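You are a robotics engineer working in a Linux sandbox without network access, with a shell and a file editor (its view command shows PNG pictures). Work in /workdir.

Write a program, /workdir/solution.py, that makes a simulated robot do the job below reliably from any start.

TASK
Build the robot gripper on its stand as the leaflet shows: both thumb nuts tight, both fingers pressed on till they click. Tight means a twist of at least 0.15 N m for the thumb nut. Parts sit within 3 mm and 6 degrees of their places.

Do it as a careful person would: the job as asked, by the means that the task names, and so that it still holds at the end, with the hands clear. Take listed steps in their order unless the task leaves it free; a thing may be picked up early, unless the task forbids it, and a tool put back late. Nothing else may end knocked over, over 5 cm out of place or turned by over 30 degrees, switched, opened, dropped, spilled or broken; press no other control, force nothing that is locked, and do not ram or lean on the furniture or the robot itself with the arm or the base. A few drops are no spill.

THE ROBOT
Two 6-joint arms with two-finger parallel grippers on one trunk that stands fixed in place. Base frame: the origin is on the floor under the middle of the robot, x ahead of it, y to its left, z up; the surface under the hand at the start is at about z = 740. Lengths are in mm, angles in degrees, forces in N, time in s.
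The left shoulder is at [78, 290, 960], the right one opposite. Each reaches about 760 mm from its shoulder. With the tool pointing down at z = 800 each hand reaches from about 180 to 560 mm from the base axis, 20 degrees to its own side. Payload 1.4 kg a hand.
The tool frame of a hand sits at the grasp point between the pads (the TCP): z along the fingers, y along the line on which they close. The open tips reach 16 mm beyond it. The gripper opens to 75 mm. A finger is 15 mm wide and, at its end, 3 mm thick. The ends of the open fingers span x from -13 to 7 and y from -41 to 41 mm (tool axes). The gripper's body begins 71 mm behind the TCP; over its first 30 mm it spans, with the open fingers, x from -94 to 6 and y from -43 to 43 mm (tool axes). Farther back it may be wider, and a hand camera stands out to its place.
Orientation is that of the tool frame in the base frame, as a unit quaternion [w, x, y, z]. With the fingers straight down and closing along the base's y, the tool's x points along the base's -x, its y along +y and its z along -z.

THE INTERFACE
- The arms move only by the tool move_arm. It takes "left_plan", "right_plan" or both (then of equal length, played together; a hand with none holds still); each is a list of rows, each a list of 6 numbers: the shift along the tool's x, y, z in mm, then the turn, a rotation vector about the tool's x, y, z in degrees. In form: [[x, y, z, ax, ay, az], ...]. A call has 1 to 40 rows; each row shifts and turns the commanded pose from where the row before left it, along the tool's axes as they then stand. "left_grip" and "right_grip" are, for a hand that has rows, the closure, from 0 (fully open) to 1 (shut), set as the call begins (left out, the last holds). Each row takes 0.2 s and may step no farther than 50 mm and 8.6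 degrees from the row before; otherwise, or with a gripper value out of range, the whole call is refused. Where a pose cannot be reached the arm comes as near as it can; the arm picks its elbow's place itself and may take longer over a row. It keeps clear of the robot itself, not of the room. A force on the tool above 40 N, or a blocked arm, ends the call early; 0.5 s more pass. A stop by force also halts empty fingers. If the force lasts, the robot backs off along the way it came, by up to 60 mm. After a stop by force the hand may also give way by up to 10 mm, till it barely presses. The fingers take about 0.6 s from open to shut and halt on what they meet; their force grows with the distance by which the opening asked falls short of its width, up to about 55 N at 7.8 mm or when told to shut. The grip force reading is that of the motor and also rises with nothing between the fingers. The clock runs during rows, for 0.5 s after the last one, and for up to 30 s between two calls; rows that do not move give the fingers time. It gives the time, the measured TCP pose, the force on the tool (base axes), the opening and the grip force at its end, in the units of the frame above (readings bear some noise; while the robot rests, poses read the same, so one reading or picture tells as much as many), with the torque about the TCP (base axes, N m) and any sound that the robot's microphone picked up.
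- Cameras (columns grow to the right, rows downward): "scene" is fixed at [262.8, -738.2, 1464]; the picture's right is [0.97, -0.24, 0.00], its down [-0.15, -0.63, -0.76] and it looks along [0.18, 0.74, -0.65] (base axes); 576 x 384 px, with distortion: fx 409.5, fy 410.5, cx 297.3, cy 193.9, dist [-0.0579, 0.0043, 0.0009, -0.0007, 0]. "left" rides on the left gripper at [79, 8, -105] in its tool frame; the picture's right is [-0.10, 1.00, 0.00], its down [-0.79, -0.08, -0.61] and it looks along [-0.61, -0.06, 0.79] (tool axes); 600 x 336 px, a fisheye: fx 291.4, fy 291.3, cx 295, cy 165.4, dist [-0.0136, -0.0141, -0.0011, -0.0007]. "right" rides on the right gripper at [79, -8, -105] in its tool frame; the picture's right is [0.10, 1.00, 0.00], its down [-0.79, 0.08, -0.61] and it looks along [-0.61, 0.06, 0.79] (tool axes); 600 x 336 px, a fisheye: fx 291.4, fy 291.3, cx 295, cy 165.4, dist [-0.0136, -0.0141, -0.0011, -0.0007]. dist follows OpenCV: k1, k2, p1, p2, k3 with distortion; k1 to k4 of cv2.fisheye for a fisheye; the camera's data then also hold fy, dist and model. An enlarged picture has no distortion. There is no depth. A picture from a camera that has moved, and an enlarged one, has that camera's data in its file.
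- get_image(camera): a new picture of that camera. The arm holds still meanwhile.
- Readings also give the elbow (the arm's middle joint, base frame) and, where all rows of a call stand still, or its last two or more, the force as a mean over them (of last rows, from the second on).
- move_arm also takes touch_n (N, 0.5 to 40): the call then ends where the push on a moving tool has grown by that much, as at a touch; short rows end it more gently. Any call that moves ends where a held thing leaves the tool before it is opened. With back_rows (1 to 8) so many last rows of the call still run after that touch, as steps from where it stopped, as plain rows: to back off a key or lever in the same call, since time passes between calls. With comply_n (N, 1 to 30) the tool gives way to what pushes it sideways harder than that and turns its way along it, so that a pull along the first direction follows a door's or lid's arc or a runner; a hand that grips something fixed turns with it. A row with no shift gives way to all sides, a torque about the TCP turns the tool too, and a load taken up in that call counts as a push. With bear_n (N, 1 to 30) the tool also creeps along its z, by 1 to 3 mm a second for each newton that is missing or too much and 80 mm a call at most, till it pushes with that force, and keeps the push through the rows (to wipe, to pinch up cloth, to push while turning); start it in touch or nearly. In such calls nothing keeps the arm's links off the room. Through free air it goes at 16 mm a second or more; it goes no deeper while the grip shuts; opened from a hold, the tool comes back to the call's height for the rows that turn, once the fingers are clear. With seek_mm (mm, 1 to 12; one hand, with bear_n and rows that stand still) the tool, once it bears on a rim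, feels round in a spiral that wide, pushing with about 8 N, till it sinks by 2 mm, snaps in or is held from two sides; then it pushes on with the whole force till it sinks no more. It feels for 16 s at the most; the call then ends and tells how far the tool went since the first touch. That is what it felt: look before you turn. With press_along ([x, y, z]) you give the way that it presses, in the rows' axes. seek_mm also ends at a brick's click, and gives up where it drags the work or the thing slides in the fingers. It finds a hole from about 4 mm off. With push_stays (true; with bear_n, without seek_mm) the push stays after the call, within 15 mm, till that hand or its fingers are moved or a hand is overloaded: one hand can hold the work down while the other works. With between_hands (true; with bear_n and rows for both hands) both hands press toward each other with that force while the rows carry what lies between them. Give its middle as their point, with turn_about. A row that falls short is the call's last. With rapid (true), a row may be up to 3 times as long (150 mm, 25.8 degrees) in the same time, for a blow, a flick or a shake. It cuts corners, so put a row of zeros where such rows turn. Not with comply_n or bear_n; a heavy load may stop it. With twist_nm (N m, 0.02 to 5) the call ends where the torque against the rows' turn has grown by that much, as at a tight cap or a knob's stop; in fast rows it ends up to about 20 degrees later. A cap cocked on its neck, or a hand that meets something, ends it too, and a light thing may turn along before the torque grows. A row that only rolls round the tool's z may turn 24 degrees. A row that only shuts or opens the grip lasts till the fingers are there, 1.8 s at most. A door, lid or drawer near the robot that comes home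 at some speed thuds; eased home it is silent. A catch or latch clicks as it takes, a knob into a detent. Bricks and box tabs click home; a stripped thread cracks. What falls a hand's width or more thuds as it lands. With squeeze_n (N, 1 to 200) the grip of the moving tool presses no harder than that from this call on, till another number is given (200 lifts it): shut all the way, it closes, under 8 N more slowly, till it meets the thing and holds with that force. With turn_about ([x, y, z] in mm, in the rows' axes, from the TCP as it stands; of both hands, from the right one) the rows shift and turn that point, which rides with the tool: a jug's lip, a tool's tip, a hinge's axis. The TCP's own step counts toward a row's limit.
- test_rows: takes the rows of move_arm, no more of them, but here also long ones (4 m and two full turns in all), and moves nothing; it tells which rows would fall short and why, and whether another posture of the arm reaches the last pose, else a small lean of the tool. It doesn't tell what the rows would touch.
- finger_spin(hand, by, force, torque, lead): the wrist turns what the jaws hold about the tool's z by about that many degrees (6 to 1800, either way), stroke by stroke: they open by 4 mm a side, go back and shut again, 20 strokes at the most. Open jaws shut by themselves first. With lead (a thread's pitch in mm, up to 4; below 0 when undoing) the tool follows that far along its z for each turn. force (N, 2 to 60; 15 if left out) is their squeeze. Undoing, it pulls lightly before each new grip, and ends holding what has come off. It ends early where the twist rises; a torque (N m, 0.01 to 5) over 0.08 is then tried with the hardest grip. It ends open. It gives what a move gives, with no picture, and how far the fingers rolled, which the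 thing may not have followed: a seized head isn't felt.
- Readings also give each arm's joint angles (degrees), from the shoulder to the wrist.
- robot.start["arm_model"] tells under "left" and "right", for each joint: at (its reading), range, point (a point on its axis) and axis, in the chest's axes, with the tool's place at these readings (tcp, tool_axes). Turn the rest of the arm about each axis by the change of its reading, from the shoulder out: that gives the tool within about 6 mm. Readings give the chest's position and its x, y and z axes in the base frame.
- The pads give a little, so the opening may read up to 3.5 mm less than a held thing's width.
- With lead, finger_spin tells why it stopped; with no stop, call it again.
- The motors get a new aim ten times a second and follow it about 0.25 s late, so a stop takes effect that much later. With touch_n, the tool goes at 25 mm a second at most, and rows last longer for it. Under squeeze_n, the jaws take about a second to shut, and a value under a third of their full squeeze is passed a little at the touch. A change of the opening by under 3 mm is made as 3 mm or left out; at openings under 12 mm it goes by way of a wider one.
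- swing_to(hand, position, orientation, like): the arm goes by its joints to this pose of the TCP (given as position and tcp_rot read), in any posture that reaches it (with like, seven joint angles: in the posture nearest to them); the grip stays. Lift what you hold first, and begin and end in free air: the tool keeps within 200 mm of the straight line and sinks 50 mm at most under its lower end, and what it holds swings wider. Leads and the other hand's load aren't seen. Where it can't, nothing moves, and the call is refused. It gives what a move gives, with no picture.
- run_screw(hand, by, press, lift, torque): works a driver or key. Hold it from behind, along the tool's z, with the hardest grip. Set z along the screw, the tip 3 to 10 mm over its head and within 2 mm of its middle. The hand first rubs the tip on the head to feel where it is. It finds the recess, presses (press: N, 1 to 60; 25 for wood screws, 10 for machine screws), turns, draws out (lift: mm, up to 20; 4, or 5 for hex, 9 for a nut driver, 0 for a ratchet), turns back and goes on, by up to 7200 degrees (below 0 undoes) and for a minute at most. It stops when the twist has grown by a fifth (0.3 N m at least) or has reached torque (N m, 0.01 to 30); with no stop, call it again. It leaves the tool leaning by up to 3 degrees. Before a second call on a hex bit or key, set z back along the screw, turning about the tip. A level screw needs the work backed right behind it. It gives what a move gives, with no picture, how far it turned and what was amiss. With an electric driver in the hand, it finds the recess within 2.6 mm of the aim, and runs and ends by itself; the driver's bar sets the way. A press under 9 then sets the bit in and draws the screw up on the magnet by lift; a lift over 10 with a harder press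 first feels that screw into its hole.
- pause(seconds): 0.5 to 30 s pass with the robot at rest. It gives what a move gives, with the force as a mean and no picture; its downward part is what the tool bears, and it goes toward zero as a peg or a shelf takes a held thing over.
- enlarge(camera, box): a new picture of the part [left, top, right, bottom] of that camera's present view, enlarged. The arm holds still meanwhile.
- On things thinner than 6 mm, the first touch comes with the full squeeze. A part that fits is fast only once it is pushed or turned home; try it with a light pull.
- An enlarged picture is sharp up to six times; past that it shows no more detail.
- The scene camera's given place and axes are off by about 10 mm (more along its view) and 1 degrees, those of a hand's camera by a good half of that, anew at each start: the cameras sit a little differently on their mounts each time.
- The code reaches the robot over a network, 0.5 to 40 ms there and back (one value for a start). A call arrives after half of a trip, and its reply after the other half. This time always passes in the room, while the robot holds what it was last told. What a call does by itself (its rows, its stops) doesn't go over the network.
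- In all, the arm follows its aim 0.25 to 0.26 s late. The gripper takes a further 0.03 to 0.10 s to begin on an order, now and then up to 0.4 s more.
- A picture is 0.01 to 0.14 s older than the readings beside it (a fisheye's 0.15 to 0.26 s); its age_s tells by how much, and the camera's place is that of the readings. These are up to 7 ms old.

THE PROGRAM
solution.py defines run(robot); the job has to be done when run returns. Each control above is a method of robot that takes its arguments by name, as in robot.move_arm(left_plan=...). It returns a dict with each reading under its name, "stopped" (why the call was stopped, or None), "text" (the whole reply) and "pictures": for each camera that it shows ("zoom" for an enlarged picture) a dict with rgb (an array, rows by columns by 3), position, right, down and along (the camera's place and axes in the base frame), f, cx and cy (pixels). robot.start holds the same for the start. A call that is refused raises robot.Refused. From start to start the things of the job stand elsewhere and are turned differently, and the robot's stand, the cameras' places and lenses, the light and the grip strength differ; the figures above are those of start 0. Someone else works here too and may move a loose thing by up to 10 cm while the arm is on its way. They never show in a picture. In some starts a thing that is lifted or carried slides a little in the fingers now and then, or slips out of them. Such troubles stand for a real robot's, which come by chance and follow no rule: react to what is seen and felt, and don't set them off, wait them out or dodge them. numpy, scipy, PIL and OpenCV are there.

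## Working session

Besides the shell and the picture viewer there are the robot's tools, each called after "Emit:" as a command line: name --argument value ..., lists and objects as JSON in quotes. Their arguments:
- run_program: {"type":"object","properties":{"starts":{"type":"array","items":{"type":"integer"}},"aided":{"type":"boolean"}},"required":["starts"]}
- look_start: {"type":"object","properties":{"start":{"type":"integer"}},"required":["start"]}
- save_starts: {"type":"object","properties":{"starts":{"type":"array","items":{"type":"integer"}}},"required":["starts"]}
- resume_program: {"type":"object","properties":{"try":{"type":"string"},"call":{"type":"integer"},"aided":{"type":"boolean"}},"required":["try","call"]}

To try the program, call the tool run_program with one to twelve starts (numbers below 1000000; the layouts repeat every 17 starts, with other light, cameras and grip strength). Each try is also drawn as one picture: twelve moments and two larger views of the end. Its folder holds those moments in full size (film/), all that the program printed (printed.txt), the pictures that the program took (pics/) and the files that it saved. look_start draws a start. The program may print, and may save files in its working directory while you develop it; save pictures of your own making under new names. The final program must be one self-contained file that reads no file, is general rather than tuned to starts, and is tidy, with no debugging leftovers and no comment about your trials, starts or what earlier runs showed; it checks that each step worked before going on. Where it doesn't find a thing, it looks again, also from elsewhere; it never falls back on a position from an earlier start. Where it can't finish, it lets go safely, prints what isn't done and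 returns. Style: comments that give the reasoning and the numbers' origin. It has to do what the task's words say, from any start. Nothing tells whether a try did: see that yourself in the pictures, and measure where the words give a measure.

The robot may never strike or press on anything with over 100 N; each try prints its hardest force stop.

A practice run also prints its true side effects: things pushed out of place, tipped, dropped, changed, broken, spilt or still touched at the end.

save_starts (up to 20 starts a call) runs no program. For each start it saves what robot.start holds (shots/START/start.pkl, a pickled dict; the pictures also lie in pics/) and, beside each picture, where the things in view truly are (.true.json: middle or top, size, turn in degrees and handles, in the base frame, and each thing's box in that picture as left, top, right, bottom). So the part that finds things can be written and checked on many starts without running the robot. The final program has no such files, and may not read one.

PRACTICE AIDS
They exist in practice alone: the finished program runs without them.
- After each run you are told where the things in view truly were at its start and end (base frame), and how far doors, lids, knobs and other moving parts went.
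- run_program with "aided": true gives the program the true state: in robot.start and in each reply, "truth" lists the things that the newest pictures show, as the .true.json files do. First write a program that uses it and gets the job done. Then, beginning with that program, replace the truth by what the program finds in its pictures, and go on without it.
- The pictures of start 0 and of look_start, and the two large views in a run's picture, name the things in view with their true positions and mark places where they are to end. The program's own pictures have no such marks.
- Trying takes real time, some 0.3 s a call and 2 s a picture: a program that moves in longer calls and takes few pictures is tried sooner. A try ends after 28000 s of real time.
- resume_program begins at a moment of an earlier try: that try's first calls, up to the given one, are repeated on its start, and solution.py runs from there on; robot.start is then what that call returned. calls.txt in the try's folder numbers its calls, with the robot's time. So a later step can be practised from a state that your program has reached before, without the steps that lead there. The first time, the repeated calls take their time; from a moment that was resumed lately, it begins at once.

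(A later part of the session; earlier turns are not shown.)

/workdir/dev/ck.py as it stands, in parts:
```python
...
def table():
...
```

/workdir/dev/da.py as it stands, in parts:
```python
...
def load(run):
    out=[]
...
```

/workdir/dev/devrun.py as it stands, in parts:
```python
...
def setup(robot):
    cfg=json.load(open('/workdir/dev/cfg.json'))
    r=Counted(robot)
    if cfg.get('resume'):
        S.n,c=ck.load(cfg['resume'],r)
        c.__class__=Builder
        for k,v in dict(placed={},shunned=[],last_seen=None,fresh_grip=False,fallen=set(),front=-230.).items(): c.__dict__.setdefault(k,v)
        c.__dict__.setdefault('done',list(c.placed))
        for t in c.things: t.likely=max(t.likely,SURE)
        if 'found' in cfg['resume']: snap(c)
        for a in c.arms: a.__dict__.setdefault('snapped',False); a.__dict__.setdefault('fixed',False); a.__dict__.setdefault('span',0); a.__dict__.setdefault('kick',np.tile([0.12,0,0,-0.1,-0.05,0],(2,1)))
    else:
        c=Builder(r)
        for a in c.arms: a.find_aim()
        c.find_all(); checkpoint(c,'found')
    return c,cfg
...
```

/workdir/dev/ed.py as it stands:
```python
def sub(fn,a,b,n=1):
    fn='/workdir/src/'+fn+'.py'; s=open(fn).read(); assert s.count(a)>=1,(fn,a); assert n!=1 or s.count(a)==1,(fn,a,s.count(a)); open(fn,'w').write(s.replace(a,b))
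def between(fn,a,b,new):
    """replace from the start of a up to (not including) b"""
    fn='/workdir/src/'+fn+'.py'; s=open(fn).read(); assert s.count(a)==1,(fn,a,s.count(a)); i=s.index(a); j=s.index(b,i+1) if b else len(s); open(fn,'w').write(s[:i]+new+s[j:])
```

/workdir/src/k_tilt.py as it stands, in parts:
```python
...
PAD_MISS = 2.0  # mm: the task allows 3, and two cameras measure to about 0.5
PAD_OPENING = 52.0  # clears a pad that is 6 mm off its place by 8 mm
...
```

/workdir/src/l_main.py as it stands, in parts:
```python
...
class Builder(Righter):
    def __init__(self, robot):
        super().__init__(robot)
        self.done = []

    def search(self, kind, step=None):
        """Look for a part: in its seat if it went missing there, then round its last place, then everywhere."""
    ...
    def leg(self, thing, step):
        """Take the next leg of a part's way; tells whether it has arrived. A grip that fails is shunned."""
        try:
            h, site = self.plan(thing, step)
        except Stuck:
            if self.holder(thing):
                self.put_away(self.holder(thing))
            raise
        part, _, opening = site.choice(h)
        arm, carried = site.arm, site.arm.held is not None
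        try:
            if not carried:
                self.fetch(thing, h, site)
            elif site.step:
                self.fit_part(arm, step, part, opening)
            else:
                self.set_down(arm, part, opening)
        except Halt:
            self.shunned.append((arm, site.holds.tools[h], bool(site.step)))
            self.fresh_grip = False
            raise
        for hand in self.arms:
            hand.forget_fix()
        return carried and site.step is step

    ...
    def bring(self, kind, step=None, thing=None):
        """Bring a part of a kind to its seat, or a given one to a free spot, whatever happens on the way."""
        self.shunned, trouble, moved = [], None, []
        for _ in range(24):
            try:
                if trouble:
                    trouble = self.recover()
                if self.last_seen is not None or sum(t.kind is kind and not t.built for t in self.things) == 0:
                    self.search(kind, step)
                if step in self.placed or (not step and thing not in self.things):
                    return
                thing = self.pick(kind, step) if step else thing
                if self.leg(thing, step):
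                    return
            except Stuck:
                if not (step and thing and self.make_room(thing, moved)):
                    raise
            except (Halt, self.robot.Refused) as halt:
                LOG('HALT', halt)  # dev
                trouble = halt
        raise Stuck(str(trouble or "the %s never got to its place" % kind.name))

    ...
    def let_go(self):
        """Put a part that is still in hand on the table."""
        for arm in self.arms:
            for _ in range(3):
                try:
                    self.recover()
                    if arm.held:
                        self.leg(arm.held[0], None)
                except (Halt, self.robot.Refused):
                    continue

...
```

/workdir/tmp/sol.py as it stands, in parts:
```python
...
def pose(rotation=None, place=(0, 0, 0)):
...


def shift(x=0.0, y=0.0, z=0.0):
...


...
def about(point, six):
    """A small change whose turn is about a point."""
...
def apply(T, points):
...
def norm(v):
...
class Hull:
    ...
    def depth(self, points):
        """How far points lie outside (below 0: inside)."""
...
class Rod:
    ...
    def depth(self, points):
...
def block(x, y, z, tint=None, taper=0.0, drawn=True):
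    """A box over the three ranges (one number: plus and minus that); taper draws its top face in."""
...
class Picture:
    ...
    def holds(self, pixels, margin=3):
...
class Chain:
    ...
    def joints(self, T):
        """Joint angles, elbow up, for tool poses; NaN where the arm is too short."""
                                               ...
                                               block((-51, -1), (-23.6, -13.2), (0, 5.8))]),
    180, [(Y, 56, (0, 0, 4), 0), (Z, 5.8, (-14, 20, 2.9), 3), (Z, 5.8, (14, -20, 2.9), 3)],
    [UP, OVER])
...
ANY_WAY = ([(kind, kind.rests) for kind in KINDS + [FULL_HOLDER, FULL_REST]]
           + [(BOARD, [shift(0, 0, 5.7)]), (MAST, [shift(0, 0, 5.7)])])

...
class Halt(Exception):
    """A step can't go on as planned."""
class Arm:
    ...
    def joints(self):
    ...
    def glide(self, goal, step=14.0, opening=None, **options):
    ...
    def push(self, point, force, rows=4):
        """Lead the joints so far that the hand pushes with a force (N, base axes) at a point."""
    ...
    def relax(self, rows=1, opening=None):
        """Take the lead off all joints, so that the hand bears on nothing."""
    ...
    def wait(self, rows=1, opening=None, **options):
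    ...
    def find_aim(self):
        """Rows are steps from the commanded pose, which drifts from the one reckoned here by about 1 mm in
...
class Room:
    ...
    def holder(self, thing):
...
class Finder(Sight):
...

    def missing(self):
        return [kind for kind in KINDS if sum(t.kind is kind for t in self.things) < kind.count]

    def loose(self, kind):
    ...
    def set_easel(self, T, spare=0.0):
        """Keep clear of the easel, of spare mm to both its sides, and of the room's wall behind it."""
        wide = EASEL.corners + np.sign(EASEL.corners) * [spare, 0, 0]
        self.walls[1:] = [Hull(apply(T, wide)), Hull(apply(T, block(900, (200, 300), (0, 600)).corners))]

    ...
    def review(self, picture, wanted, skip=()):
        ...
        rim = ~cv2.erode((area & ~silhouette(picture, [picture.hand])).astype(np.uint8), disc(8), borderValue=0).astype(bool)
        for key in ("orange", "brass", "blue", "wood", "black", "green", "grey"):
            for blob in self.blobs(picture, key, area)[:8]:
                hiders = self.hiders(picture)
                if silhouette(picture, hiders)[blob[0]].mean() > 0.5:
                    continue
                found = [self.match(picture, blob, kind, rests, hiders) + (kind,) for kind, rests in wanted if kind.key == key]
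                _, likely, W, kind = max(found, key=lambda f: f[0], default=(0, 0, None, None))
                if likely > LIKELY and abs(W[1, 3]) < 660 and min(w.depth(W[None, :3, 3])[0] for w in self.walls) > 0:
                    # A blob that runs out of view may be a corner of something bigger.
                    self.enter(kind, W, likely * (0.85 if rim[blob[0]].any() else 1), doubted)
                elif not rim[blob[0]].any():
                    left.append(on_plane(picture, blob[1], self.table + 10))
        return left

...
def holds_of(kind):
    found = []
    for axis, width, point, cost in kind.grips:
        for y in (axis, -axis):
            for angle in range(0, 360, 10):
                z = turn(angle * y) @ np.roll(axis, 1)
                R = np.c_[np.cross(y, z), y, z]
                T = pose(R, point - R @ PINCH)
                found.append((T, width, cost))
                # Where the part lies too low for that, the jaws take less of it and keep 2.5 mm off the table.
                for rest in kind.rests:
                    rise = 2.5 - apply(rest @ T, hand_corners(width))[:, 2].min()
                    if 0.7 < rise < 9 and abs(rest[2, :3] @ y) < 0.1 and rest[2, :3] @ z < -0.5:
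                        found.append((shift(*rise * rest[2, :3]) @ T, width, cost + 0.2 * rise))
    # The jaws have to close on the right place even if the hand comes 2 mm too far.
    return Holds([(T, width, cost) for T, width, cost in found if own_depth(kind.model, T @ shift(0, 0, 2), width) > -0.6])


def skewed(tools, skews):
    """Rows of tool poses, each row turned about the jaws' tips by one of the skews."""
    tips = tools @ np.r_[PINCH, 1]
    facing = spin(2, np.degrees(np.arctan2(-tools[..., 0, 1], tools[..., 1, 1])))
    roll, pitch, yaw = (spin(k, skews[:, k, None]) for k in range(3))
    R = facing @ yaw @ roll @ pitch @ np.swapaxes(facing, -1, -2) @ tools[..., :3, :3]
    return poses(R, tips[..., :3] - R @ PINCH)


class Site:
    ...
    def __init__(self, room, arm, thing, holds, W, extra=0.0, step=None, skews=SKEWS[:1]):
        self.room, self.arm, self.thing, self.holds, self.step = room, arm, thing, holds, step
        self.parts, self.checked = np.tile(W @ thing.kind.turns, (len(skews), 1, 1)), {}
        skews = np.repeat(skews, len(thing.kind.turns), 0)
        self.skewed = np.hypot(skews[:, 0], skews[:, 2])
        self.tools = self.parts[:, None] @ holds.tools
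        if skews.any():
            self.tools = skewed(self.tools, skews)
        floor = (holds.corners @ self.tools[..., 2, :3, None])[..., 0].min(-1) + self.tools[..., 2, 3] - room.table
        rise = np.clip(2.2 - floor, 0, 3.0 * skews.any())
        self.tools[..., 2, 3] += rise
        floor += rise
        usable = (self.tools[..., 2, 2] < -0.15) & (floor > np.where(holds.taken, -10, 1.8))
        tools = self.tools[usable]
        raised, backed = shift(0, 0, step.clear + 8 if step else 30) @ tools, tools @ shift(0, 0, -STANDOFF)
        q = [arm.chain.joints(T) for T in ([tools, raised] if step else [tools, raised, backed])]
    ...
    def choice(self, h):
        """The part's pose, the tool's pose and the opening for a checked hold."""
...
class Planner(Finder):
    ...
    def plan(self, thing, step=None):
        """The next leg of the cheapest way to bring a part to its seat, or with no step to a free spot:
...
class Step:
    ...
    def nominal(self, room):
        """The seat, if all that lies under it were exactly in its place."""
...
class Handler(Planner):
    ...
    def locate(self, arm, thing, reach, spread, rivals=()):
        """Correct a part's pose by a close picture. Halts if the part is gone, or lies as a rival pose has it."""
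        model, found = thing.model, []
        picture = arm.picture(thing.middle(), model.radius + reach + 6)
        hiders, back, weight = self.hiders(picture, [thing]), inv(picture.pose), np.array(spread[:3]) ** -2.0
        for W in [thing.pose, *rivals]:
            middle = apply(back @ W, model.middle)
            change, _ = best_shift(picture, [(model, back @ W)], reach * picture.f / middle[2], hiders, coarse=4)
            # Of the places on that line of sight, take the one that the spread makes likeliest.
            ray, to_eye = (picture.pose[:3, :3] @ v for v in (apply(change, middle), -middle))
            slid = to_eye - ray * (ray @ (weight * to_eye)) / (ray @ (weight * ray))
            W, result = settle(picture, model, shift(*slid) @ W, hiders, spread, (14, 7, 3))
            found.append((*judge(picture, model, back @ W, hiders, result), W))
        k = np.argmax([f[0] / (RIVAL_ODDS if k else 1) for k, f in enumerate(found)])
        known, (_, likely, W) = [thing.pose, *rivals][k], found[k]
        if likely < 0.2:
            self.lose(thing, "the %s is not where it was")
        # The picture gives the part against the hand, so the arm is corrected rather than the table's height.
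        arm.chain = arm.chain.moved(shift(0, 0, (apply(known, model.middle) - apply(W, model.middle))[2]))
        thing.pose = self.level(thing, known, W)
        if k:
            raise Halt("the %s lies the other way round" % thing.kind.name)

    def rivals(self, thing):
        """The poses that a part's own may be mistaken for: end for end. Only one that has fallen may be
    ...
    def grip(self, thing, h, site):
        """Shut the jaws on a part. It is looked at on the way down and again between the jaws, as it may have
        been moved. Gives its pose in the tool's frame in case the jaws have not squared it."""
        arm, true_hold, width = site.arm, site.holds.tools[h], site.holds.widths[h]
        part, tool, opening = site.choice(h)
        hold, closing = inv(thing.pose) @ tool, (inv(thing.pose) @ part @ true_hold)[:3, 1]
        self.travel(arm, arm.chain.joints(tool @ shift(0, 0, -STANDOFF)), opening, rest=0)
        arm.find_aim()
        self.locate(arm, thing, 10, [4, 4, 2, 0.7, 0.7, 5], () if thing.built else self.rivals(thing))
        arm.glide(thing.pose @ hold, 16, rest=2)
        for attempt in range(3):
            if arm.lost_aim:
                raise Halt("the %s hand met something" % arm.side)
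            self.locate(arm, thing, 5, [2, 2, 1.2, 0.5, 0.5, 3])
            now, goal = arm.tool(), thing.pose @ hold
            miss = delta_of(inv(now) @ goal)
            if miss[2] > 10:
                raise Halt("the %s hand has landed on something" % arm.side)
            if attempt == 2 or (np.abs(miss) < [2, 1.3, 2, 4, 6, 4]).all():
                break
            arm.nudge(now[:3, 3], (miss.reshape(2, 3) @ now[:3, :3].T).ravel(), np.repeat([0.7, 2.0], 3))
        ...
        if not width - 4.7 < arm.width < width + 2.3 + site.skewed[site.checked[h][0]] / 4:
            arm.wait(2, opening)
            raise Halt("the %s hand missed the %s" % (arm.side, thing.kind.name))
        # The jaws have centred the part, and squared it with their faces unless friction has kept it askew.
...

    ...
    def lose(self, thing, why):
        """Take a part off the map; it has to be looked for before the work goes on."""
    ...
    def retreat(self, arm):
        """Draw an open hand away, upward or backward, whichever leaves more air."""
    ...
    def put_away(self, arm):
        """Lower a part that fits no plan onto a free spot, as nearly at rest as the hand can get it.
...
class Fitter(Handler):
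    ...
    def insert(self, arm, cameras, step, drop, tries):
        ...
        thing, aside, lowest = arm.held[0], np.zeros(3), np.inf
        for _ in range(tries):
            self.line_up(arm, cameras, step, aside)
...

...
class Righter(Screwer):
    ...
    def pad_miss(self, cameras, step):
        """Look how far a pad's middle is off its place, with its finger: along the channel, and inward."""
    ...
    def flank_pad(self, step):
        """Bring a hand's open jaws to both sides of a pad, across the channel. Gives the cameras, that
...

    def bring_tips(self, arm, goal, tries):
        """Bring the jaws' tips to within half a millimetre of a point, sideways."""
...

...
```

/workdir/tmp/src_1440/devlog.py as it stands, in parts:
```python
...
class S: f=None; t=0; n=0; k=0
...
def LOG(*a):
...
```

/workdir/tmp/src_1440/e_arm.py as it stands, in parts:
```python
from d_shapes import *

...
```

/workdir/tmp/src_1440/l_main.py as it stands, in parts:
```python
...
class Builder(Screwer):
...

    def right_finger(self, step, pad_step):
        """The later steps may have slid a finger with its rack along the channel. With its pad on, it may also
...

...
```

```bash
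cd /workdir; cat > dev/locstat.py <<'EOF'
import re,glob,collections,numpy as np
d=collections.defaultdict(list)
for f in sorted(glob.glob('/workdir/runs/04[2-5]*/log.txt')+glob.glob('/workdir/runs/05*/log.txt')):
    kind=None; first=False
    L=open(f).read().split('\n')
    for i,l in enumerate(L):
        m=re.search(r' plan ([a-z ]+)@',l)
        if m: kind=m[1]; first=True
        m=re.search(r' locate \d \[[^]]*\] ([\d.]+)',l)
        if m and 'FINAL' not in ''.join(L[max(0,i-60):i]):
            d[kind,first].append(float(m[1])); first=False
for k,v in sorted(d.items()): print(k,len(v),np.round(sorted(v)[:9],2),np.median(v))
EOF
python dev/locstat.py
```

```text
('camera', False) 21 [0.16 0.39 0.5  0.58 0.6  0.62 0.63 0.63 0.63] 0.66
('camera', True) 13 [0.56 0.62 0.66 0.66 0.7  0.71 0.73 0.74 0.76] 0.73
('capacitor', False) 36 [0.51 0.54 0.56 0.58 0.6  0.61 0.62 0.62 0.63] 0.73
('capacitor', True) 23 [0.   0.6  0.65 0.66 0.71 0.74 0.75 0.75 0.76] 0.84
('cover', False) 38 [0.19 0.21 0.68 0.69 0.71 0.71 0.73 0.76 0.78] 0.81
('cover', True) 19 [0.2  0.76 0.8  0.81 0.82 0.83 0.83 0.84 0.85] 0.86
('deck', False) 34 [0.06 0.06 0.17 0.25 0.26 0.49 0.52 0.53 0.53] 0.625
('deck', True) 26 [0.01 0.41 0.6  0.62 0.63 0.64 0.65 0.65 0.66] 0.715
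('driver board', False) 30 [0.54 0.54 0.54 0.54 0.55 0.57 0.62 0.62 0.66] 0.74
('driver board', True) 19 [0.47 0.53 0.53 0.56 0.59 0.64 0.65 0.67 0.68] 0.75
('finger', False) 106 [0.49 0.5  0.69 0.7  0.7  0.7  0.7  0.71 0.71] 0.79
('finger', True) 71 [0.   0.51 0.66 0.73 0.74 0.75 0.76 0.77 0.77] 0.81
('finger pad', False) 100 [0.3  0.35 0.35 0.42 0.46 0.51 0.52 0.62 0.62] 0.8
('finger pad', True) 64 [0.   0.4  0.6  0.7  0.71 0.74 0.75 0.76 0.78] 0.85
('mast', False) 21 [0.38 0.39 0.4  0.46 0.55 0.55 0.55 0.56 0.56] 0.59
('mast', True) 11 [0.47 0.48 0.52 0.53 0.54 0.55 0.63 0.63 0.67] 0.55
('motor', False) 29 [0.46 0.48 0.5  0.56 0.57 0.59 0.62 0.63 0.63] 0.69
('motor', True) 23 [0.01 0.01 0.02 0.06 0.57 0.61 0.68 0.69 0.7 ] 0.71
('pinion', False) 28 [0.31 0.55 0.58 0.64 0.65 0.67 0.69 0.69 0.7 ] 0.71
('pinion', True) 18 [0.62 0.67 0.67 0.73 0.74 0.74 0.74 0.75 0.75] 0.75
('rack', False) 83 [0.46 0.49 0.51 0.53 0.54 0.55 0.55 0.55 0.57] 0.65
('rack', True) 50 [0.49 0.53 0.54 0.57 0.57 0.62 0.64 0.64 0.64] 0.71
('shell', False) 34 [0.7  0.73 0.73 0.74 0.75 0.76 0.77 0.77 0.79] 0.83
('shell', True) 23 [0.55 0.74 0.8  0.81 0.85 0.85 0.87 0.88 0.88] 0.91
('thumb nut', False) 55 [0.25 0.28 0.3  0.35 0.35 0.36 0.37 0.38 0.38] 0.47
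('thumb nut', True) 30 [0.26 0.3  0.35 0.36 0.37 0.39 0.39 0.41 0.41] 0.46499999999999997
```

```bash
cd /workdir; sh dev/lg.sh 050_start126 20 75 | grep -n -E "review|rack|checkpoint|look" | head -60; grep -n "def look_at" -A32 src/g_look.py src/f_space.py | cut -d- -f3- | head -50
```

```text
1:34 55.5 review []
10:34 55.5 blob grey [330 227.] [[shell 0.20] [rack 0.63]]
11:34 55.5 blob grey [398 222.] [[rack 0.51]]
13:36 60.1 review [rack@[330, 232, 757]/0.54]
20:36 60.1 blob grey [327 227.] [[shell 0.52] [rack 0.63] [rest 0.29]]
22:38 63.7 review []
33:40 66.8 review []
41:42 69.9 review []
46:44 73.1 review []
53:44 73.1 blob grey [962 141.] [[shell 0.25] [rack 0.28] [rest 0.27]]
54:44 73.1 blob grey [944 380.] [[rack 0.39]]
59:46 76.4 review []
69:48 80.8 review [shell@[388, 84, 763]/0.53]
83:50 84.5 review []
96:52 89.8 review []
106:54 93.4 review []
115:56 97.7 review []
124:56 97.7 blob grey [264 -700.] [[rack 0.34]]
125:58 101.7 review []
139:58 101.7 blob grey [456 -684.] [[shell 0.20] [rack 0.23]]
141:60 106.2 review []
148:62 110.0 review []
165:64 113.7 review [rack@[410, 241, 757]/0.43]
166:64 113.7 blob grey [409 240.] [[rack 0.67]]
167:64 113.7 blob grey [336 229.] [[rack 0.31]]
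169:64 113.7 blob grey [516 208.] [[rack 0.28]]
170:66 116.7 review [rack@[409, 240, 757]/0.60]
171:66 116.7 blob grey [409 237.] [[rack 0.72]]
172:66 116.7 blob grey [336 224.] [[shell 0.21] [rack 0.58]]
173:68 119.5 review [rack@[412, 241, 757]/0.60]
175:68 119.5 blob grey [407 236.] [[rack 0.71]]
176:68 119.5 blob grey [336 222.] [[rack 0.34]]
177:70 122.6 review [rack@[328, 232, 757]/0.50 rack@[410, 240, 757]/0.60]
184:70 122.6 blob grey [406 236.] [[rack 0.72]]
185:70 122.6 blob grey [330 227.] [[rack 0.67]]
189:73 131.9 review [rack@[412, 241, 757]/0.50 rack@[331, 231, 757]/0.60]
198:73 131.9 blob grey [290 300.] [[rack 0.34]]
199:73 131.9 blob grey [407 233.] [[rack 0.76]]
203:75 136.8 review [pinion@[573, 281, 750]/0.60]
217:i_grasp.Stuck: no grip brings the rack to its place
src/g_look.py:69:    def look_at(self, arm, target, radius, distance, elevation):
        """A picture of a place from the nearest free viewpoint, or None."""
        q, _ = self.viewpoints(arm, target, distance, elevation)
        return arm.picture(target, radius) if self.go_first(arm, q, self.effort(arm, q)) else None

    # The stand -------------------------------------------------------------------------------

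    def find_stand(self):
        """The stand is the one big blue thing. Until it is found, the hands stay 230 mm over the table,
        clear of its 115 mm studs, and short of the leaflet."""
        for x, y, pitch in ((290, 130, 0), (330, 250, 12), (260, 60, 15), (380, 330, 0)):
            for arm in self.arms:
                side = -arm.chain.sign
                tool = pose(rot_z(-25 * side) @ rot_y(180 - pitch), (x, y * side, self.table + 250))
                self.travel(arm, arm.chain.joints(tool), OPEN, rest=2)
                picture = arm.picture(apply(arm.camera(), [0, 0, 100.0]), 1e3)
                if self.spot_stand(picture):
                    return
        raise Halt("the stand is nowhere to be seen")

    def spot_stand(self, picture):
        blue = picture.tints["navy"].astype(np.uint8)
        _, _, boxes, middles = cv2.connectedComponentsWithStats(cv2.dilate(blue, np.ones((9, 9), np.uint8)))
        for k in 1 + np.argsort(-boxes[1:, 4])[:2]:
            place = on_plane(picture, middles[k], self.table)
            guesses = [inv(picture.pose) @ pose(rot_z(a), place) for a in range(0, 360, 6)]
            T, result = lock_on(picture, STAND, guesses, 0.15 * picture.f, [picture.hand], [30] * 3 + [5] * 3)
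            if result.share > 0.45 and result.counts[0] > 80:
                seen = picture.pose @ T
                self.stand = Thing(None, pose(rot_z(heading(seen)), (*seen[:2, 3], self.table + FEET)), STAND)
                self.things.append(self.stand)
                self.note_stand(picture, T, result)
                return True
```

```bash
cd /workdir/dev; cat > /tmp/e7.py <<'EOF'
from ed import *
sub('h_find','''                if likely > LIKELY and abs(W[1, 3]) < 660 and min(w.depth(W[None, :3, 3])[0] for w in self.walls) > 0:
''','''                if likely > LIKELY and self.within_reach(W[:3, 3]):
''')
sub('h_find','''    def missing(self):''','''    def within_reach(self, place):
        """Whether a place lies on the open table, and near enough for a stretched arm."""
        return (abs(place[1]) < 660 and min(norm((place - arm.chain.foot)[:2]) for arm in self.arms) < 740
                and min(wall.depth(place[None])[0] for wall in self.walls) > 0)

    def missing(self):''')
sub('h_find','block(900, (200, 300), (0, 600))','block(900, (200, 700), (0, 600))')
sub('d_shapes','''           + [(BOARD, [shift(0, 0, 5.7)]), (MAST, [shift(0, 0, 5.7)])])''','''           + [(BOARD, [shift(0, 0, 5.7)]), (MAST, [shift(0, 0, 5.7)]), (COVER, FULL_REST.rests)])''')
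sub('d_shapes','''    180, [(Y, 56, (0, 0, 4), 0), (Z, 5.8''','''    180, [(Y, 56, (0, 0, 4), 0), (Y, 56, (0, 0, 7), 0.7), (Z, 5.8''')
sub('i_grasp','''                        found.append((shift(*rise * rest[2, :3]) @ T, width, cost + 0.2 * rise))''',
'''                        found.append((shift(*rise * rest[2, :3]) @ T, width, cost + 0.2 * rise + 4 * (kind is COVER)))''')
sub('i_grasp','''                # Where the part lies too low for that, the jaws take less of it and keep 2.5 mm off the table.
''','''                # Where the part lies too low for that, the jaws take less of it and keep 2.5 mm off the table.
                # Of the thin cover that leaves very little.
''')
sub('i_grasp','''def skewed(tools, skews):
    """Rows of tool poses, each row turned about the jaws' tips by one of the skews."""
    tips = tools @ np.r_[PINCH, 1]
''','''def skewed(tools, widths, skews):
    """Rows of tool poses, each row turned about the jaws' tips by one of the skews. The higher jaw keeps its height."""
    tips = tools @ np.r_[PINCH, 1]
    tips[..., 2] -= np.abs(np.sin(np.radians(skews[:, :1]))) * widths / 2
''')
sub('i_grasp','skewed(self.tools, skews)','skewed(self.tools, holds.widths, skews)')
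EOF
PYTHONPATH=. python /tmp/e7.py; cat > env.py <<'EOF'
import json,glob,collections,numpy as np
d=collections.defaultdict(dict)
for s in range(17):
    for f in glob.glob('/workdir/shots/%d/pics/*.true.json'%s):
        j=json.load(open(f)); j=j if isinstance(j,list) else j.get('things',j)
        for t in j:
            p=t.get('middle') or t.get('top'); d[t['name']][(s,round(p[0]),round(p[1]))]=t.get('turn',t.get('turned'))
for k,v in d.items():
    P=np.array([q[1:] for q in v]); r=np.hypot(P[:,0]-78,np.abs(P[:,1])-290); R=np.hypot(*P.T); a=np.array(list(v.values()),float)
    print('%-16s n=%2d x %d..%d y %d..%d shoulder %d..%d centre %d..%d turn %d..%d'%(k,len(P),P[:,0].min(),P[:,0].max(),P[:,1].min(),P[:,1].max(),r.min(),r.max(),R.min(),R.max(),np.nanmin(a),np.nanmax(a)), np.sort(r)[-4:].round())
EOF
python env.py || python -c "
import json;print(json.load(open('/workdir/shots/1/pics/000_scene.true.json')))" | cut -c1-600
```

```text
{'time_s': 0.0, 'things': [{'name': 'gear motor', 'centre': [286.0, -205.0, 769.0], 'size': [30.0, 30.0, 58.0], 'yaw': 149.0, 'tilt': 0, 'foot_top_z': [740.0, 798.0], 'box': [343, 242, 356, 255]}, {'name': 'driver board', 'centre': [474.0, 117.0, 764.0], 'size': [8.0, 34.0, 36.0], 'yaw': -113.0, 'tilt': 2, 'foot_top_z': [746.0, 782.0], 'box': [241, 164, 249, 177]}, {'name': 'capacitor', 'centre': [356.0, -200.0, 755.0], 'size': [16.0, 16.0, 30.0], 'yaw': 72.0, 'tilt': 0, 'foot_top_z': [740.0, 770.0], 'box': [347, 220, 354, 228]}, {'name': 'gripper shell', 'centre': [661.0, 236.0, 763.0], 'sizeTraceback (most recent call last):
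  File "/workdir/dev/env.py", line 7, in <module>
    p=t.get('middle') or t.get('top'); d[t['name']][(s,round(p[0]),round(p[1]))]=t.get('turn',t.get('turned'))
                                                             ~^^^
TypeError: 'NoneType' object is not subscriptable
```

```bash
cd /workdir/dev; sed -i "s/t.get('middle') or t.get('top')/t['centre']/; s/t.get('turn',t.get('turned'))/t.get('yaw',np.nan)/" env.py; python env.py; sed -n 1,234p ../src/f_space.py
```

```text
gear motor       n=17 x 244..598 y -232..471 shoulder 210..594 centre 292..653 turn -170..170 [466. 471. 517. 594.]
driver board     n=17 x 437..645 y 117..351 shoulder 360..580 centre 462..676 turn -126..-55 [493. 504. 532. 581.]
capacitor        n=17 x 218..571 y -200..449 shoulder 172..518 centre 288..634 turn -151..166 [434. 465. 500. 519.]
gripper shell    n=17 x 228..693 y 84..507 shoulder 203..615 centre 274..765 turn -160..173 [585. 588. 602. 615.]
guide deck       n=17 x 268..539 y -24..498 shoulder 190..489 centre 311..706 turn -144..150 [385. 390. 466. 490.]
brass pinion     n=17 x 225..573 y -124..498 shoulder 169..535 centre 244..638 turn -167..177 [453. 486. 495. 536.]
slotted cover    n=17 x 413..624 y -455..-186 shoulder 337..547 centre 482..718 turn -121..-60 [519. 523. 527. 548.]
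toothed rack     n=34 x 203..631 y -59..600 shoulder 151..573 centre 277..770 turn -143..175 [487. 532. 545. 574.]
finger pad       n=34 x 210..702 y -576..13 shoulder 182..624 centre 261..747 turn -170..153 [503. 520. 550. 625.]
camera mast      n=17 x 440..638 y 70..305 shoulder 371..587 centre 451..647 turn -126..-55 [514. 518. 548. 587.]
wrist camera     n=17 x 202..563 y -511..154 shoulder 131..506 centre 303..613 turn -172..176 [417. 467. 494. 507.]
thumb nut        n=34 x 234..627 y -511..244 shoulder 207..563 centre 240..680 turn -179..141 [503. 512. 529. 564.]
gripper finger   n=17 x 234..695 y -372..188 shoulder 183..676 centre 241..695 turn -168..178 [468. 565. 624. 676.]
from e_arm import *
from itertools import islice, product


# ----------------------------------------------------------------------------------------------
# The room round the arms: what stands where, how much air a pose leaves, and ways through it.
# ----------------------------------------------------------------------------------------------

FAR = 40.0  # gaps are not told apart beyond this
CELL = 10.0  # surface points are first tried in bunches of this size
BUNCH = 0.87 * CELL  # how far a point may lie from its bunch's middle
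LIFTS = [(4, 0), (8, 0), (14, 0), (10, 10), (22, 0), (16, 16), (30, 10), (20, 30)]  # degrees: up, and back
SIDESTEPS = np.array([length * rot_z(a) @ rot_y(slant) @ Z for length in (35, 90) for slant in (0, 25, 55, 85)
                      for a in range(0, 360, 45 if slant else 360)])


class Thing:
    """Something that stands on the table or in the gripper being built. kind is None for a fixture."""

    def __init__(self, kind, where, model=None, likely=1.0):
        self.kind, self.pose, self.model = kind, where, model or kind.model
        self.likely = likely  # how well the pictures bear it out, from 0 to 1
        self.built = False

    def middle(self):
        return apply(self.pose, self.model.middle)

    def __repr__(self): return '%s@%s/%.2f' % (self.kind.name if self.kind else 'fix', self.middle().round().astype(int).tolist(), self.likely)  # dev


class Bulk:
    """Convex pieces packed into one array, for a quick lower bound of the distance to them."""

    def __init__(self, pieces):
        planes = [(p if isinstance(p, Hull) else Hull(p.corners)).planes for p in pieces]
        most = max(len(p) for p in planes)
        self.planes = np.array([np.resize(p, (most, 4)) for p in planes], np.float32)

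    def depth(self, points):
        return (self.planes[..., :3] @ points.T.astype(np.float32) + self.planes[..., 3:]).max(1).min(0)


JAW_BULK, BODY_BULK = Bulk(ONE_JAW.pieces), Bulk(PALM.pieces + CAMERA_BOOM.pieces)


@lru_cache(maxsize=None)
def bulk_of(model):
    return Bulk(model.pieces)


@lru_cache(maxsize=None)
def bunches(model):
    """The middles of the cells that a model's skin passes through, and each skin point's cell."""
    cells, index = np.unique(np.floor(model.skin() / CELL), axis=0, return_inverse=True)
    return (cells + 0.5) * CELL, index.ravel()


def hand_depth(points, width):
    folded = np.c_[points[:, 0], np.abs(points[:, 1]) - width / 2, points[:, 2]]
    return np.minimum(JAW_BULK.depth(folded), BODY_BULK.depth(points))


def hand_corners(width):
    jaw = ONE_JAW.corners + [0, width / 2, 0]
    return np.vstack([jaw, jaw * [1, -1, 1], PALM.corners, CAMERA_BOOM.corners])


def least_depth(depth, model, T):
    """The least of depth(points) over the skin of a model that stands at T."""
    middles, index = bunches(model)
    rough = depth(apply(T, middles))
    near = rough < min(rough.min() + 2 * BUNCH, FAR + BUNCH)
    return float(depth(apply(T, model.skin()[near[index]])).min()) if near.any() else FAR


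HAND_BALLS = np.array([(-44, 0, -115, 45), (-44, 0, -65, 80), (-15, 35, -20, 35), (-15, -35, -20, 35),
                       (0, 0, 0, 45), (35, 0, -110, 25), (86, 0, -113, 28)], float)
BALL_RADII = np.r_[55, 55, 50, 50, 50, 50, 42, 42, 42, HAND_BALLS[:, 3]]


def arm_balls(arm, q):
    """The middles of balls that cover an arm: nine for its links, then those of the hand."""
    (shoulder, elbow, hinge, wrist), turns = arm.chain.links(q)
    middles = [(shoulder + elbow) / 2] + [elbow + s * (hinge - elbow) for s in (0, 0.25, 0.5, 0.75, 1)]
    middles += [wrist + s * turns[1][..., 0] for s in (0, 55, -55)]
    middles += [wrist + turns[3] @ (arm.chain.hand + ball[:3]) for ball in HAND_BALLS]
    return np.stack(middles, -2)


class Room:
    def __init__(self, robot):
        self.robot = robot
        self.arms = [Arm(robot, side) for side in ("left", "right")]
        self.table = 740.0
        self.things = []
        self.walls = [block((-200, 125), 420, (0, 1000))]  # the robot's trunk and shoulder beam
        self.random = np.random.default_rng(1)

    def other(self, arm):
        return self.arms[arm is self.arms[0]]

    def holder(self, thing):
        return next((arm for arm in self.arms if arm.held and arm.held[0] is thing), None)

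    def standing(self, skip=()):
        held = [arm.held[0] for arm in self.arms if arm.held]
        return [t for t in self.things if t not in skip and t not in held]

    def hand_gap(self, T, width, skip=(), floor=True):
        """Air between a hand and the table, the walls and the things."""
        corners = apply(T, hand_corners(width))
        gap = min([FAR] + [wall.depth(corners).min() for wall in self.walls])
        if floor:
            gap = min(gap, corners[:, 2].min() - self.table)
        back = inv(T)
        things = self.standing(skip)
        if things:
            reach = hand_depth(apply(back, [t.middle() for t in things]), width)
            for thing, distance in zip(things, reach):
                if distance - thing.model.radius < gap:
                    gap = min(gap, least_depth(lambda p: hand_depth(p, width), thing.model, back @ thing.pose))
        return gap

    def part_gap(self, model, T, skip=(), floor=True):
        """Air between a part at T and everything else."""
        corners = apply(T, model.corners)
        gap = min([FAR] + [wall.depth(corners).min() for wall in self.walls])
        if floor:
            gap = min(gap, corners[:, 2].min() - self.table)
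        for thing in self.standing(skip):
            if norm(thing.middle() - apply(T, model.middle)) - thing.model.radius - model.radius < gap:
                gap = min(gap, least_depth(bulk_of(model).depth, thing.model, inv(T) @ thing.pose))
        return gap

    def hidden(self, eye, marks, skip=()):
        """Which of some points lie behind a thing, seen from an eye."""
        lost, middle = np.zeros(len(marks), bool), marks.mean(0)
        for thing in self.standing(skip):
            if norm(thing.middle() - (eye + middle) / 2) < thing.model.radius + norm(eye - middle) / 2:
                lost |= thing.model.hit(apply(inv(thing.pose), eye), (marks - eye) @ thing.pose[:3, :3])[0] < 0.99
        return lost

    def link_gap(self, arm, q):
        """Air round the forearm and the wrist."""
        balls, radii = arm_balls(arm, q)[3:9], BALL_RADII[3:9]
        gap = min([FAR, (balls[:, 2] - radii).min() - self.table] + [(w.depth(balls) - radii).min() for w in self.walls[1:]])
        for thing in self.standing():
            if (norm(balls - thing.middle()) - radii).min() - thing.model.radius < gap:
                gap = min(gap, (bulk_of(thing.model).depth(apply(inv(thing.pose), balls)) - radii).min())
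        return gap

    def arms_gap(self, arm, q, other_q=None):
        """Air between the two arms and their loads, for one or many joint angles q of the first."""
        covers = []
        for one, angles in ((arm, q), (self.other(arm), self.other(arm).joints() if other_q is None else other_q)):
            balls, radii = arm_balls(one, angles), BALL_RADII
            if one.held:
                thing, grip = one.held
                load = (one.chain.tool(angles) @ np.r_[apply(grip, thing.model.middle), 1])[..., None, :3]
                balls, radii = np.concatenate([balls, load], -2), np.r_[radii, thing.model.radius]
            covers.append((balls, radii))
        (a, ra), (b, rb) = covers
        return (norm(a[..., None, :] - b) - ra[:, None] - rb).min((-2, -1))

    def gap(self, arm, q, alone=False):
        """Air round an arm, as it is now opened and laden, at joint angles q."""
        T = arm.chain.tool(q)
        gap = min(self.hand_gap(T, arm.width if arm.held else max(arm.width, arm.opening)), self.link_gap(arm, q))
        if arm.held:
            gap = min(gap, self.part_gap(arm.held[0].model, T @ arm.held[1]))
        return gap if alone else min(gap, self.arms_gap(arm, q) - 10)

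    def route(self, arm, goal, tight=False):
        """Corners of a free way in joint space, or None. It keeps air all round; near an end that has
        less, the air only has to grow with the distance from that end. tight: make do with less air."""
        start, (air, growth) = arm.joints(), (10.0, 0.07) if tight else (22.0, 0.2)
        ends = [(arm.chain.tool(q)[:3, 3], self.gap(arm, q)) for q in (start, goal)]
        least_margin = min(3.0, arm.margin(start), arm.margin(goal)) - 0.5

        def free(a, b):
            path = np.linspace(a, b, int(np.abs((b - a) * [10, 10, 8, 5, 4, 2.5]).sum() / 16) + 2)
            if arm.margin(path).min() < least_margin:
                return False
            for q in path[np.argsort(np.arange(len(path)) % 4, kind="stable")]:
                place = arm.chain.tool(q)[:3, 3]
                if self.gap(arm, q) < min([air] + [gap - 1.0 + growth * norm(place - end) for end, gap in ends]):
                    return False
            return True

        def raised(q, by, back):
            """Lifted from the shoulder, which is always in reach, and drawn in by the elbow."""
            q = q + [0, -by - back, 1.3 * back, -0.3 * back, 0, 0]
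            return np.clip(q, arm.chain.limits[:, 0] + 6, arm.chain.limits[:, 1] - 6)

        def ways_out(q, sidestep):
            """(cost, corners) of free ways up from an end, if need be after a straight step into more air."""
            firsts = [[q]]
            if sidestep:
                steps = arm.chain.joints(poses(np.eye(3), SIDESTEPS) @ arm.chain.tool(q))
                steps = sorted(steps[arm.margin(steps) > least_margin], key=lambda p: -self.gap(arm, p))
                firsts += [[q, p] for p in islice((p for p in steps if free(q, p)), 2)]
            ways = [(6 * len(first), first) for first in firsts]
            ways += [(cost + by + back / 2, way + [raised(way[-1], by, back)]) for cost, way in ways for by, back in LIFTS]
            return [(cost, way) for cost, way in ways if len(way) == 1 or free(*way[-2:])]

        if free(start, goal):
            return [goal]
        for sidestep in (False, True):
            pairs = product(ways_out(start, sidestep), ways_out(goal, sidestep))
            for (_, out), (_, into) in sorted(pairs, key=lambda pair: pair[0][0] + pair[1][0])[1:200]:
                if free(out[-1], into[-1]):
                    return out[1:] + into[::-1]
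        return None

    def travel(self, arm, goal, opening=None, rest=1):
        """Bring an arm to joint angles by a free way; the other arm makes room where it has to."""
        if not arm.margin(goal) > 0:
            raise Halt("out of the %s arm's reach" % arm.side)
        if arm.lost_aim and self.gap(arm, arm.joints()) > 20:
            arm.find_aim()
        corners = self.route(arm, goal) if self.arms_gap(arm, goal) > 25 else None
        if corners is None and not self.other(arm).held and self.park(self.other(arm)):
            corners = self.route(arm, goal)
        corners = corners or self.route(arm, goal, tight=True)
        if corners is None:
            raise Halt("no free way for the %s arm" % arm.side)
        if not arm.follow(arm.paced(corners), opening, rest):
            raise Halt("the %s arm met something on its way" % arm.side)

    def park(self, arm):
        """Draw an arm back to its own side, high over the table."""
        goal = np.array([-12.0, 0.0, 85.0, 75.0, 90.0, 0.0])
        corners = self.route(arm, goal) or self.route(arm, goal, tight=True)
        return corners is not None and arm.follow(arm.paced(corners), rest=0)
```

```bash
cd /workdir/dev; cat > /tmp/e8.py <<'EOF'
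from ed import *
sub('j_work','''        if likely < 0.2:
''','''        if likely < (0.33 if model.radius > 60 else 0.2):  # a long part that has slid aside still matches in places
''')
sub('j_work','''            arm.wait(2, opening)
            raise Halt("the %s hand missed the %s" % (arm.side, thing.kind.name))''','''            arm.wait(2, opening)
            self.lose(thing, "the jaws missed the %s, and may have upset it")''')
sub('j_work','() if thing.built else self.rivals(thing))','self.rivals(thing))')
sub('l_main','''            if self.holder(thing):
                self.put_away(self.holder(thing))
            raise
''','''            if self.holder(thing):
                self.put_away(self.holder(thing))
            if not self.doubted:
                self.doubted = True
                self.lose(thing, "no grip fits the %s as it seems to lie")
            raise
''')
sub('l_main','''        self.done = []
''','''        self.done = []
        self.doubted = False  # whether a part that no grip fits has had its second look in this step
''')
sub('l_main','self.shunned, trouble, moved = [], None, []','self.shunned, self.doubted, trouble, moved = [], False, None, []')
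between('k_tilt','    def right_finger(self',None,'''    def wedge(self, arm, step, hold, along):
        """Slide the pad in the jaws to a place along the channel, and push its rack to the wall. Gives how
        far inward of upright that leaves the pad."""
        place = step.nominal(self)
        miss = lambda: apply(inv(place) @ arm.tool() @ inv(hold), PAD.model.middle)[:2] - [along, 0]
        for force in (1.5, 2.0, 3.0):  # N: the rack's friction is about 0.3, and that of the arm's joints hides 1
            if abs(miss()[0]) > 1:
                self.bring_tips(arm, apply(arm.tool(), PINCH) - miss()[0] * place[:3, 0])
            arm.push(apply(place, RACK_TEETH), force * place[:3, 1], 2)
            LOG(' pushed', force, miss(), arm.width)  # dev
            if abs(miss()[0]) < 1.2 and miss()[1] > 0.3:
                break
        return miss()[1]

    def right_finger(self, step):
        """Grip a pad with its finger tipped a little outward, and wedge its rack. The play between the parts
        lets the pad come in by some 4 mm meanwhile, less if the hand leans outward. It should end just inward
        of upright, since from outward the finger would fall back with a swing. Gives the pad's miss."""
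        cameras, hold = self.flank_pad(step)
        arm, outward = cameras[0], 1.5
        miss = self.pad_miss(cameras, step)
        for _ in range(5):
            if norm(miss) <= PAD_MISS or arm.lost_aim:
                break
            tool = step.nominal(self) @ about(PAD.model.middle, np.array([miss[0], -2.4, 0, outward, 0, 0])) @ hold
            arm.glide(tool, 4)
            self.bring_tips(arm, apply(tool, PINCH))
            arm.wait(4, opening=0, squeeze_n=SQUEEZE)
            # The finger trails its pad by half a millimetre.
            inward = self.wedge(arm, step, hold, -0.5 * np.sign(miss[0]) * (abs(miss[0]) > 1.1))
            outward = np.clip(outward + inward - 1.4, -1, 7)
            arm.relax(2)
            arm.wait(8, PAD_OPENING)
            arm.find_aim()
            miss = self.pad_miss(cameras, step)
        self.retreat(arm)
        return miss
''')
sub('k_tilt','''def bring_tips(self, arm, goal, tries):''','''def bring_tips(self, arm, goal):''')
sub('k_tilt','for _ in range(tries):','for _ in range(3):')
sub('k_tilt','''by 8 mm
''','''by 8 mm
RACK_TEETH = np.array([0, 0, -57.0])  # their height in a pad's frame
''')
EOF
PYTHONPATH=. python /tmp/e8.py; sed -i "s/fresh_grip=False,fallen=set()/fresh_grip=False,doubted=False,fallen=set()/" devrun.py
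cat > t119.py <<'EOF'
from wrap import *
from l_main import *
import io,devlog,time
n,c=ck.load('/workdir/runs/050_start119/ck_8.pkl'); c.__class__=Builder; c.shunned=[]
t=c.loose(COVER)[0]; W=t.pose.copy()
for dx,da in ((0,0),(10,0),(19,8),(0,-15),(0,15),(-20,0),(30,0)):
    t.pose=shift(dx,0,0)@about(W[:3,3],np.array([0,0,0,0,0,da]))@W; devlog.S.f=io.StringIO(); t0=time.time()
    try:
        h,site=c.plan(t,STEPS[8]); part,tool,op=site.choice(h)
        tips=apply(inv(t.pose)@tool,np.array([[6.5,s*28,16] for s in (-1,1)]+[[-5.4,s*28,16] for s in (-1,1)]))
        print(dx,da,devlog.S.f.getvalue()[17:-1],tips[:,2].round(1),site.arm.chain.joints(tool).round(),round(time.time()-t0,1))
    except Stuck: print(dx,da,'stuck')
EOF
python t119.py
```

```text
0 0 cover@[625, -336, 761]/0.91 15.10 [[r [ 625. -336.] 56 47 9.47 skew 12.81] [r seat 56 50 4.93]] [-9.9 -2.1 -1.3  6.5] [  6.  74.  43.  51. 136.  83.] 0.7
10 0 cover@[635, -336, 761]/0.91 23.75 [[r [ 635. -336.] 56 47 18.12 skew 21.54] [r seat 56 50 4.93]] [-9.9 -2.1 -1.3  6.5] [  5.  68.  56.  34. 132.  69.] 0.4
19 8 cover@[644, -336, 761]/0.91 16.21 [[r [ 644. -336.] 56 47 10.58 skew 12.81] [r seat 56 50 4.93]] [-9.9 -2.1 -1.3  6.5] [  5.  73.  46.  41. 133.  71.] 0.3
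0 -15 cover@[625, -336, 761]/0.91 14.98 [[r [ 625. -336.] 56 47 9.35 skew 12.81] [r seat 56 50 4.93]] [-2.1 -9.9  6.5 -1.3] [-13.  68.  56.  38.  46. -74.] 0.4
0 15 cover@[625, -336, 761]/0.91 10.95 [[r [ 625. -336.] 56 47 6.02 skew 10.00] [r seat 56 50 4.93]] [-5.2 -5.2  3.5  3.5] [  6.  70.  52.  39. 133.  62.] 0.3
-20 0 cover@[605, -336, 761]/0.91 12.87 [[r [ 605. -336.] 56 47 7.94 skew 12.81] [r seat 56 50 4.93]] [-12.9  -5.1  -4.3   3.5] [  6.  68.  57.  44. 136.  83.] 0.3
30 0 cover@[655, -336, 761]/0.91 24.01 [[r [ 655. -336.] 56 47 18.38 skew 21.54] [r seat 56 50 4.93]] [-9.9 -2.1 -1.3  6.5] [  5.  75.  41.  41. 132.  69.] 0.4
```

```bash
cd /workdir; cat solution.py; cat dev/cfg.json; wc -l src/*.py; ls runs | tail -20; cat dev/build.py; cat dev/head.txt
```

```text
import sys; sys.path[:0]=['/workdir/src','/workdir/dev']
from devrun import run
{"resume":null,"until":17}
   294 src/a_geom.py
   240 src/b_fit.py
   107 src/c_chain.py
   179 src/d_shapes.py
    18 src/devlog.py
   281 src/e_arm.py
   234 src/f_space.py
   182 src/g_look.py
   309 src/h_find.py
   323 src/i_grasp.py
   563 src/j_work.py
    91 src/k_screw.py
    92 src/k_tilt.py
   195 src/l_main.py
  3108 total
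044_start113
044_start115
044_start117
045_start104
045_start105
045_start108
045_start111
045_start112
046_start112
047_start112
048_start112
049_start112
050_start114
050_start116
050_start118
050_start119
050_start120
050_start123
050_start124
050_start126
"""concatenate the modules into one file without the dev lines"""
import re,glob,sys
HEAD=open('/workdir/dev/head.txt').read()
out=[]
for fn in sorted(glob.glob('/workdir/src/[a-z]_*.py')):
    lines=[l for l in open(fn).read().split('\n') if not l.rstrip().endswith('# dev') and not re.match(r'(from \S+ import |import )',l)]
    out.append('\n'.join(lines).strip('\n'))
s=HEAD.rstrip('\n')+'\n\n\n'+'\n\n\n'.join(out)+'\n'
s=re.sub(r'\n{4,}','\n\n\n',s)
s=re.sub(r'\n{3}(?= )','\n\n',s)
open(sys.argv[1],'w').write(s)
compile(s,'solution','exec')
print(len(s.split('\n')),'lines; longest',max(map(len,s.split('\n'))))
"""Builds the robot gripper on its stand, in the order of the leaflet.

The hands' cameras do all the measuring: solid models of the kit are fitted to the edges in enlarged
pictures. The stand gives the arms' errors; a planner chooses the grips; both cameras watch each part
go in; and every step is checked before the next one begins. Lengths are in mm, angles in degrees.
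"""
from copy import copy
from functools import cached_property, lru_cache
from itertools import islice, product

import cv2
import numpy as np
from scipy.optimize import least_squares
from scipy.spatial import ConvexHull
from scipy.spatial.transform import Rotation
```

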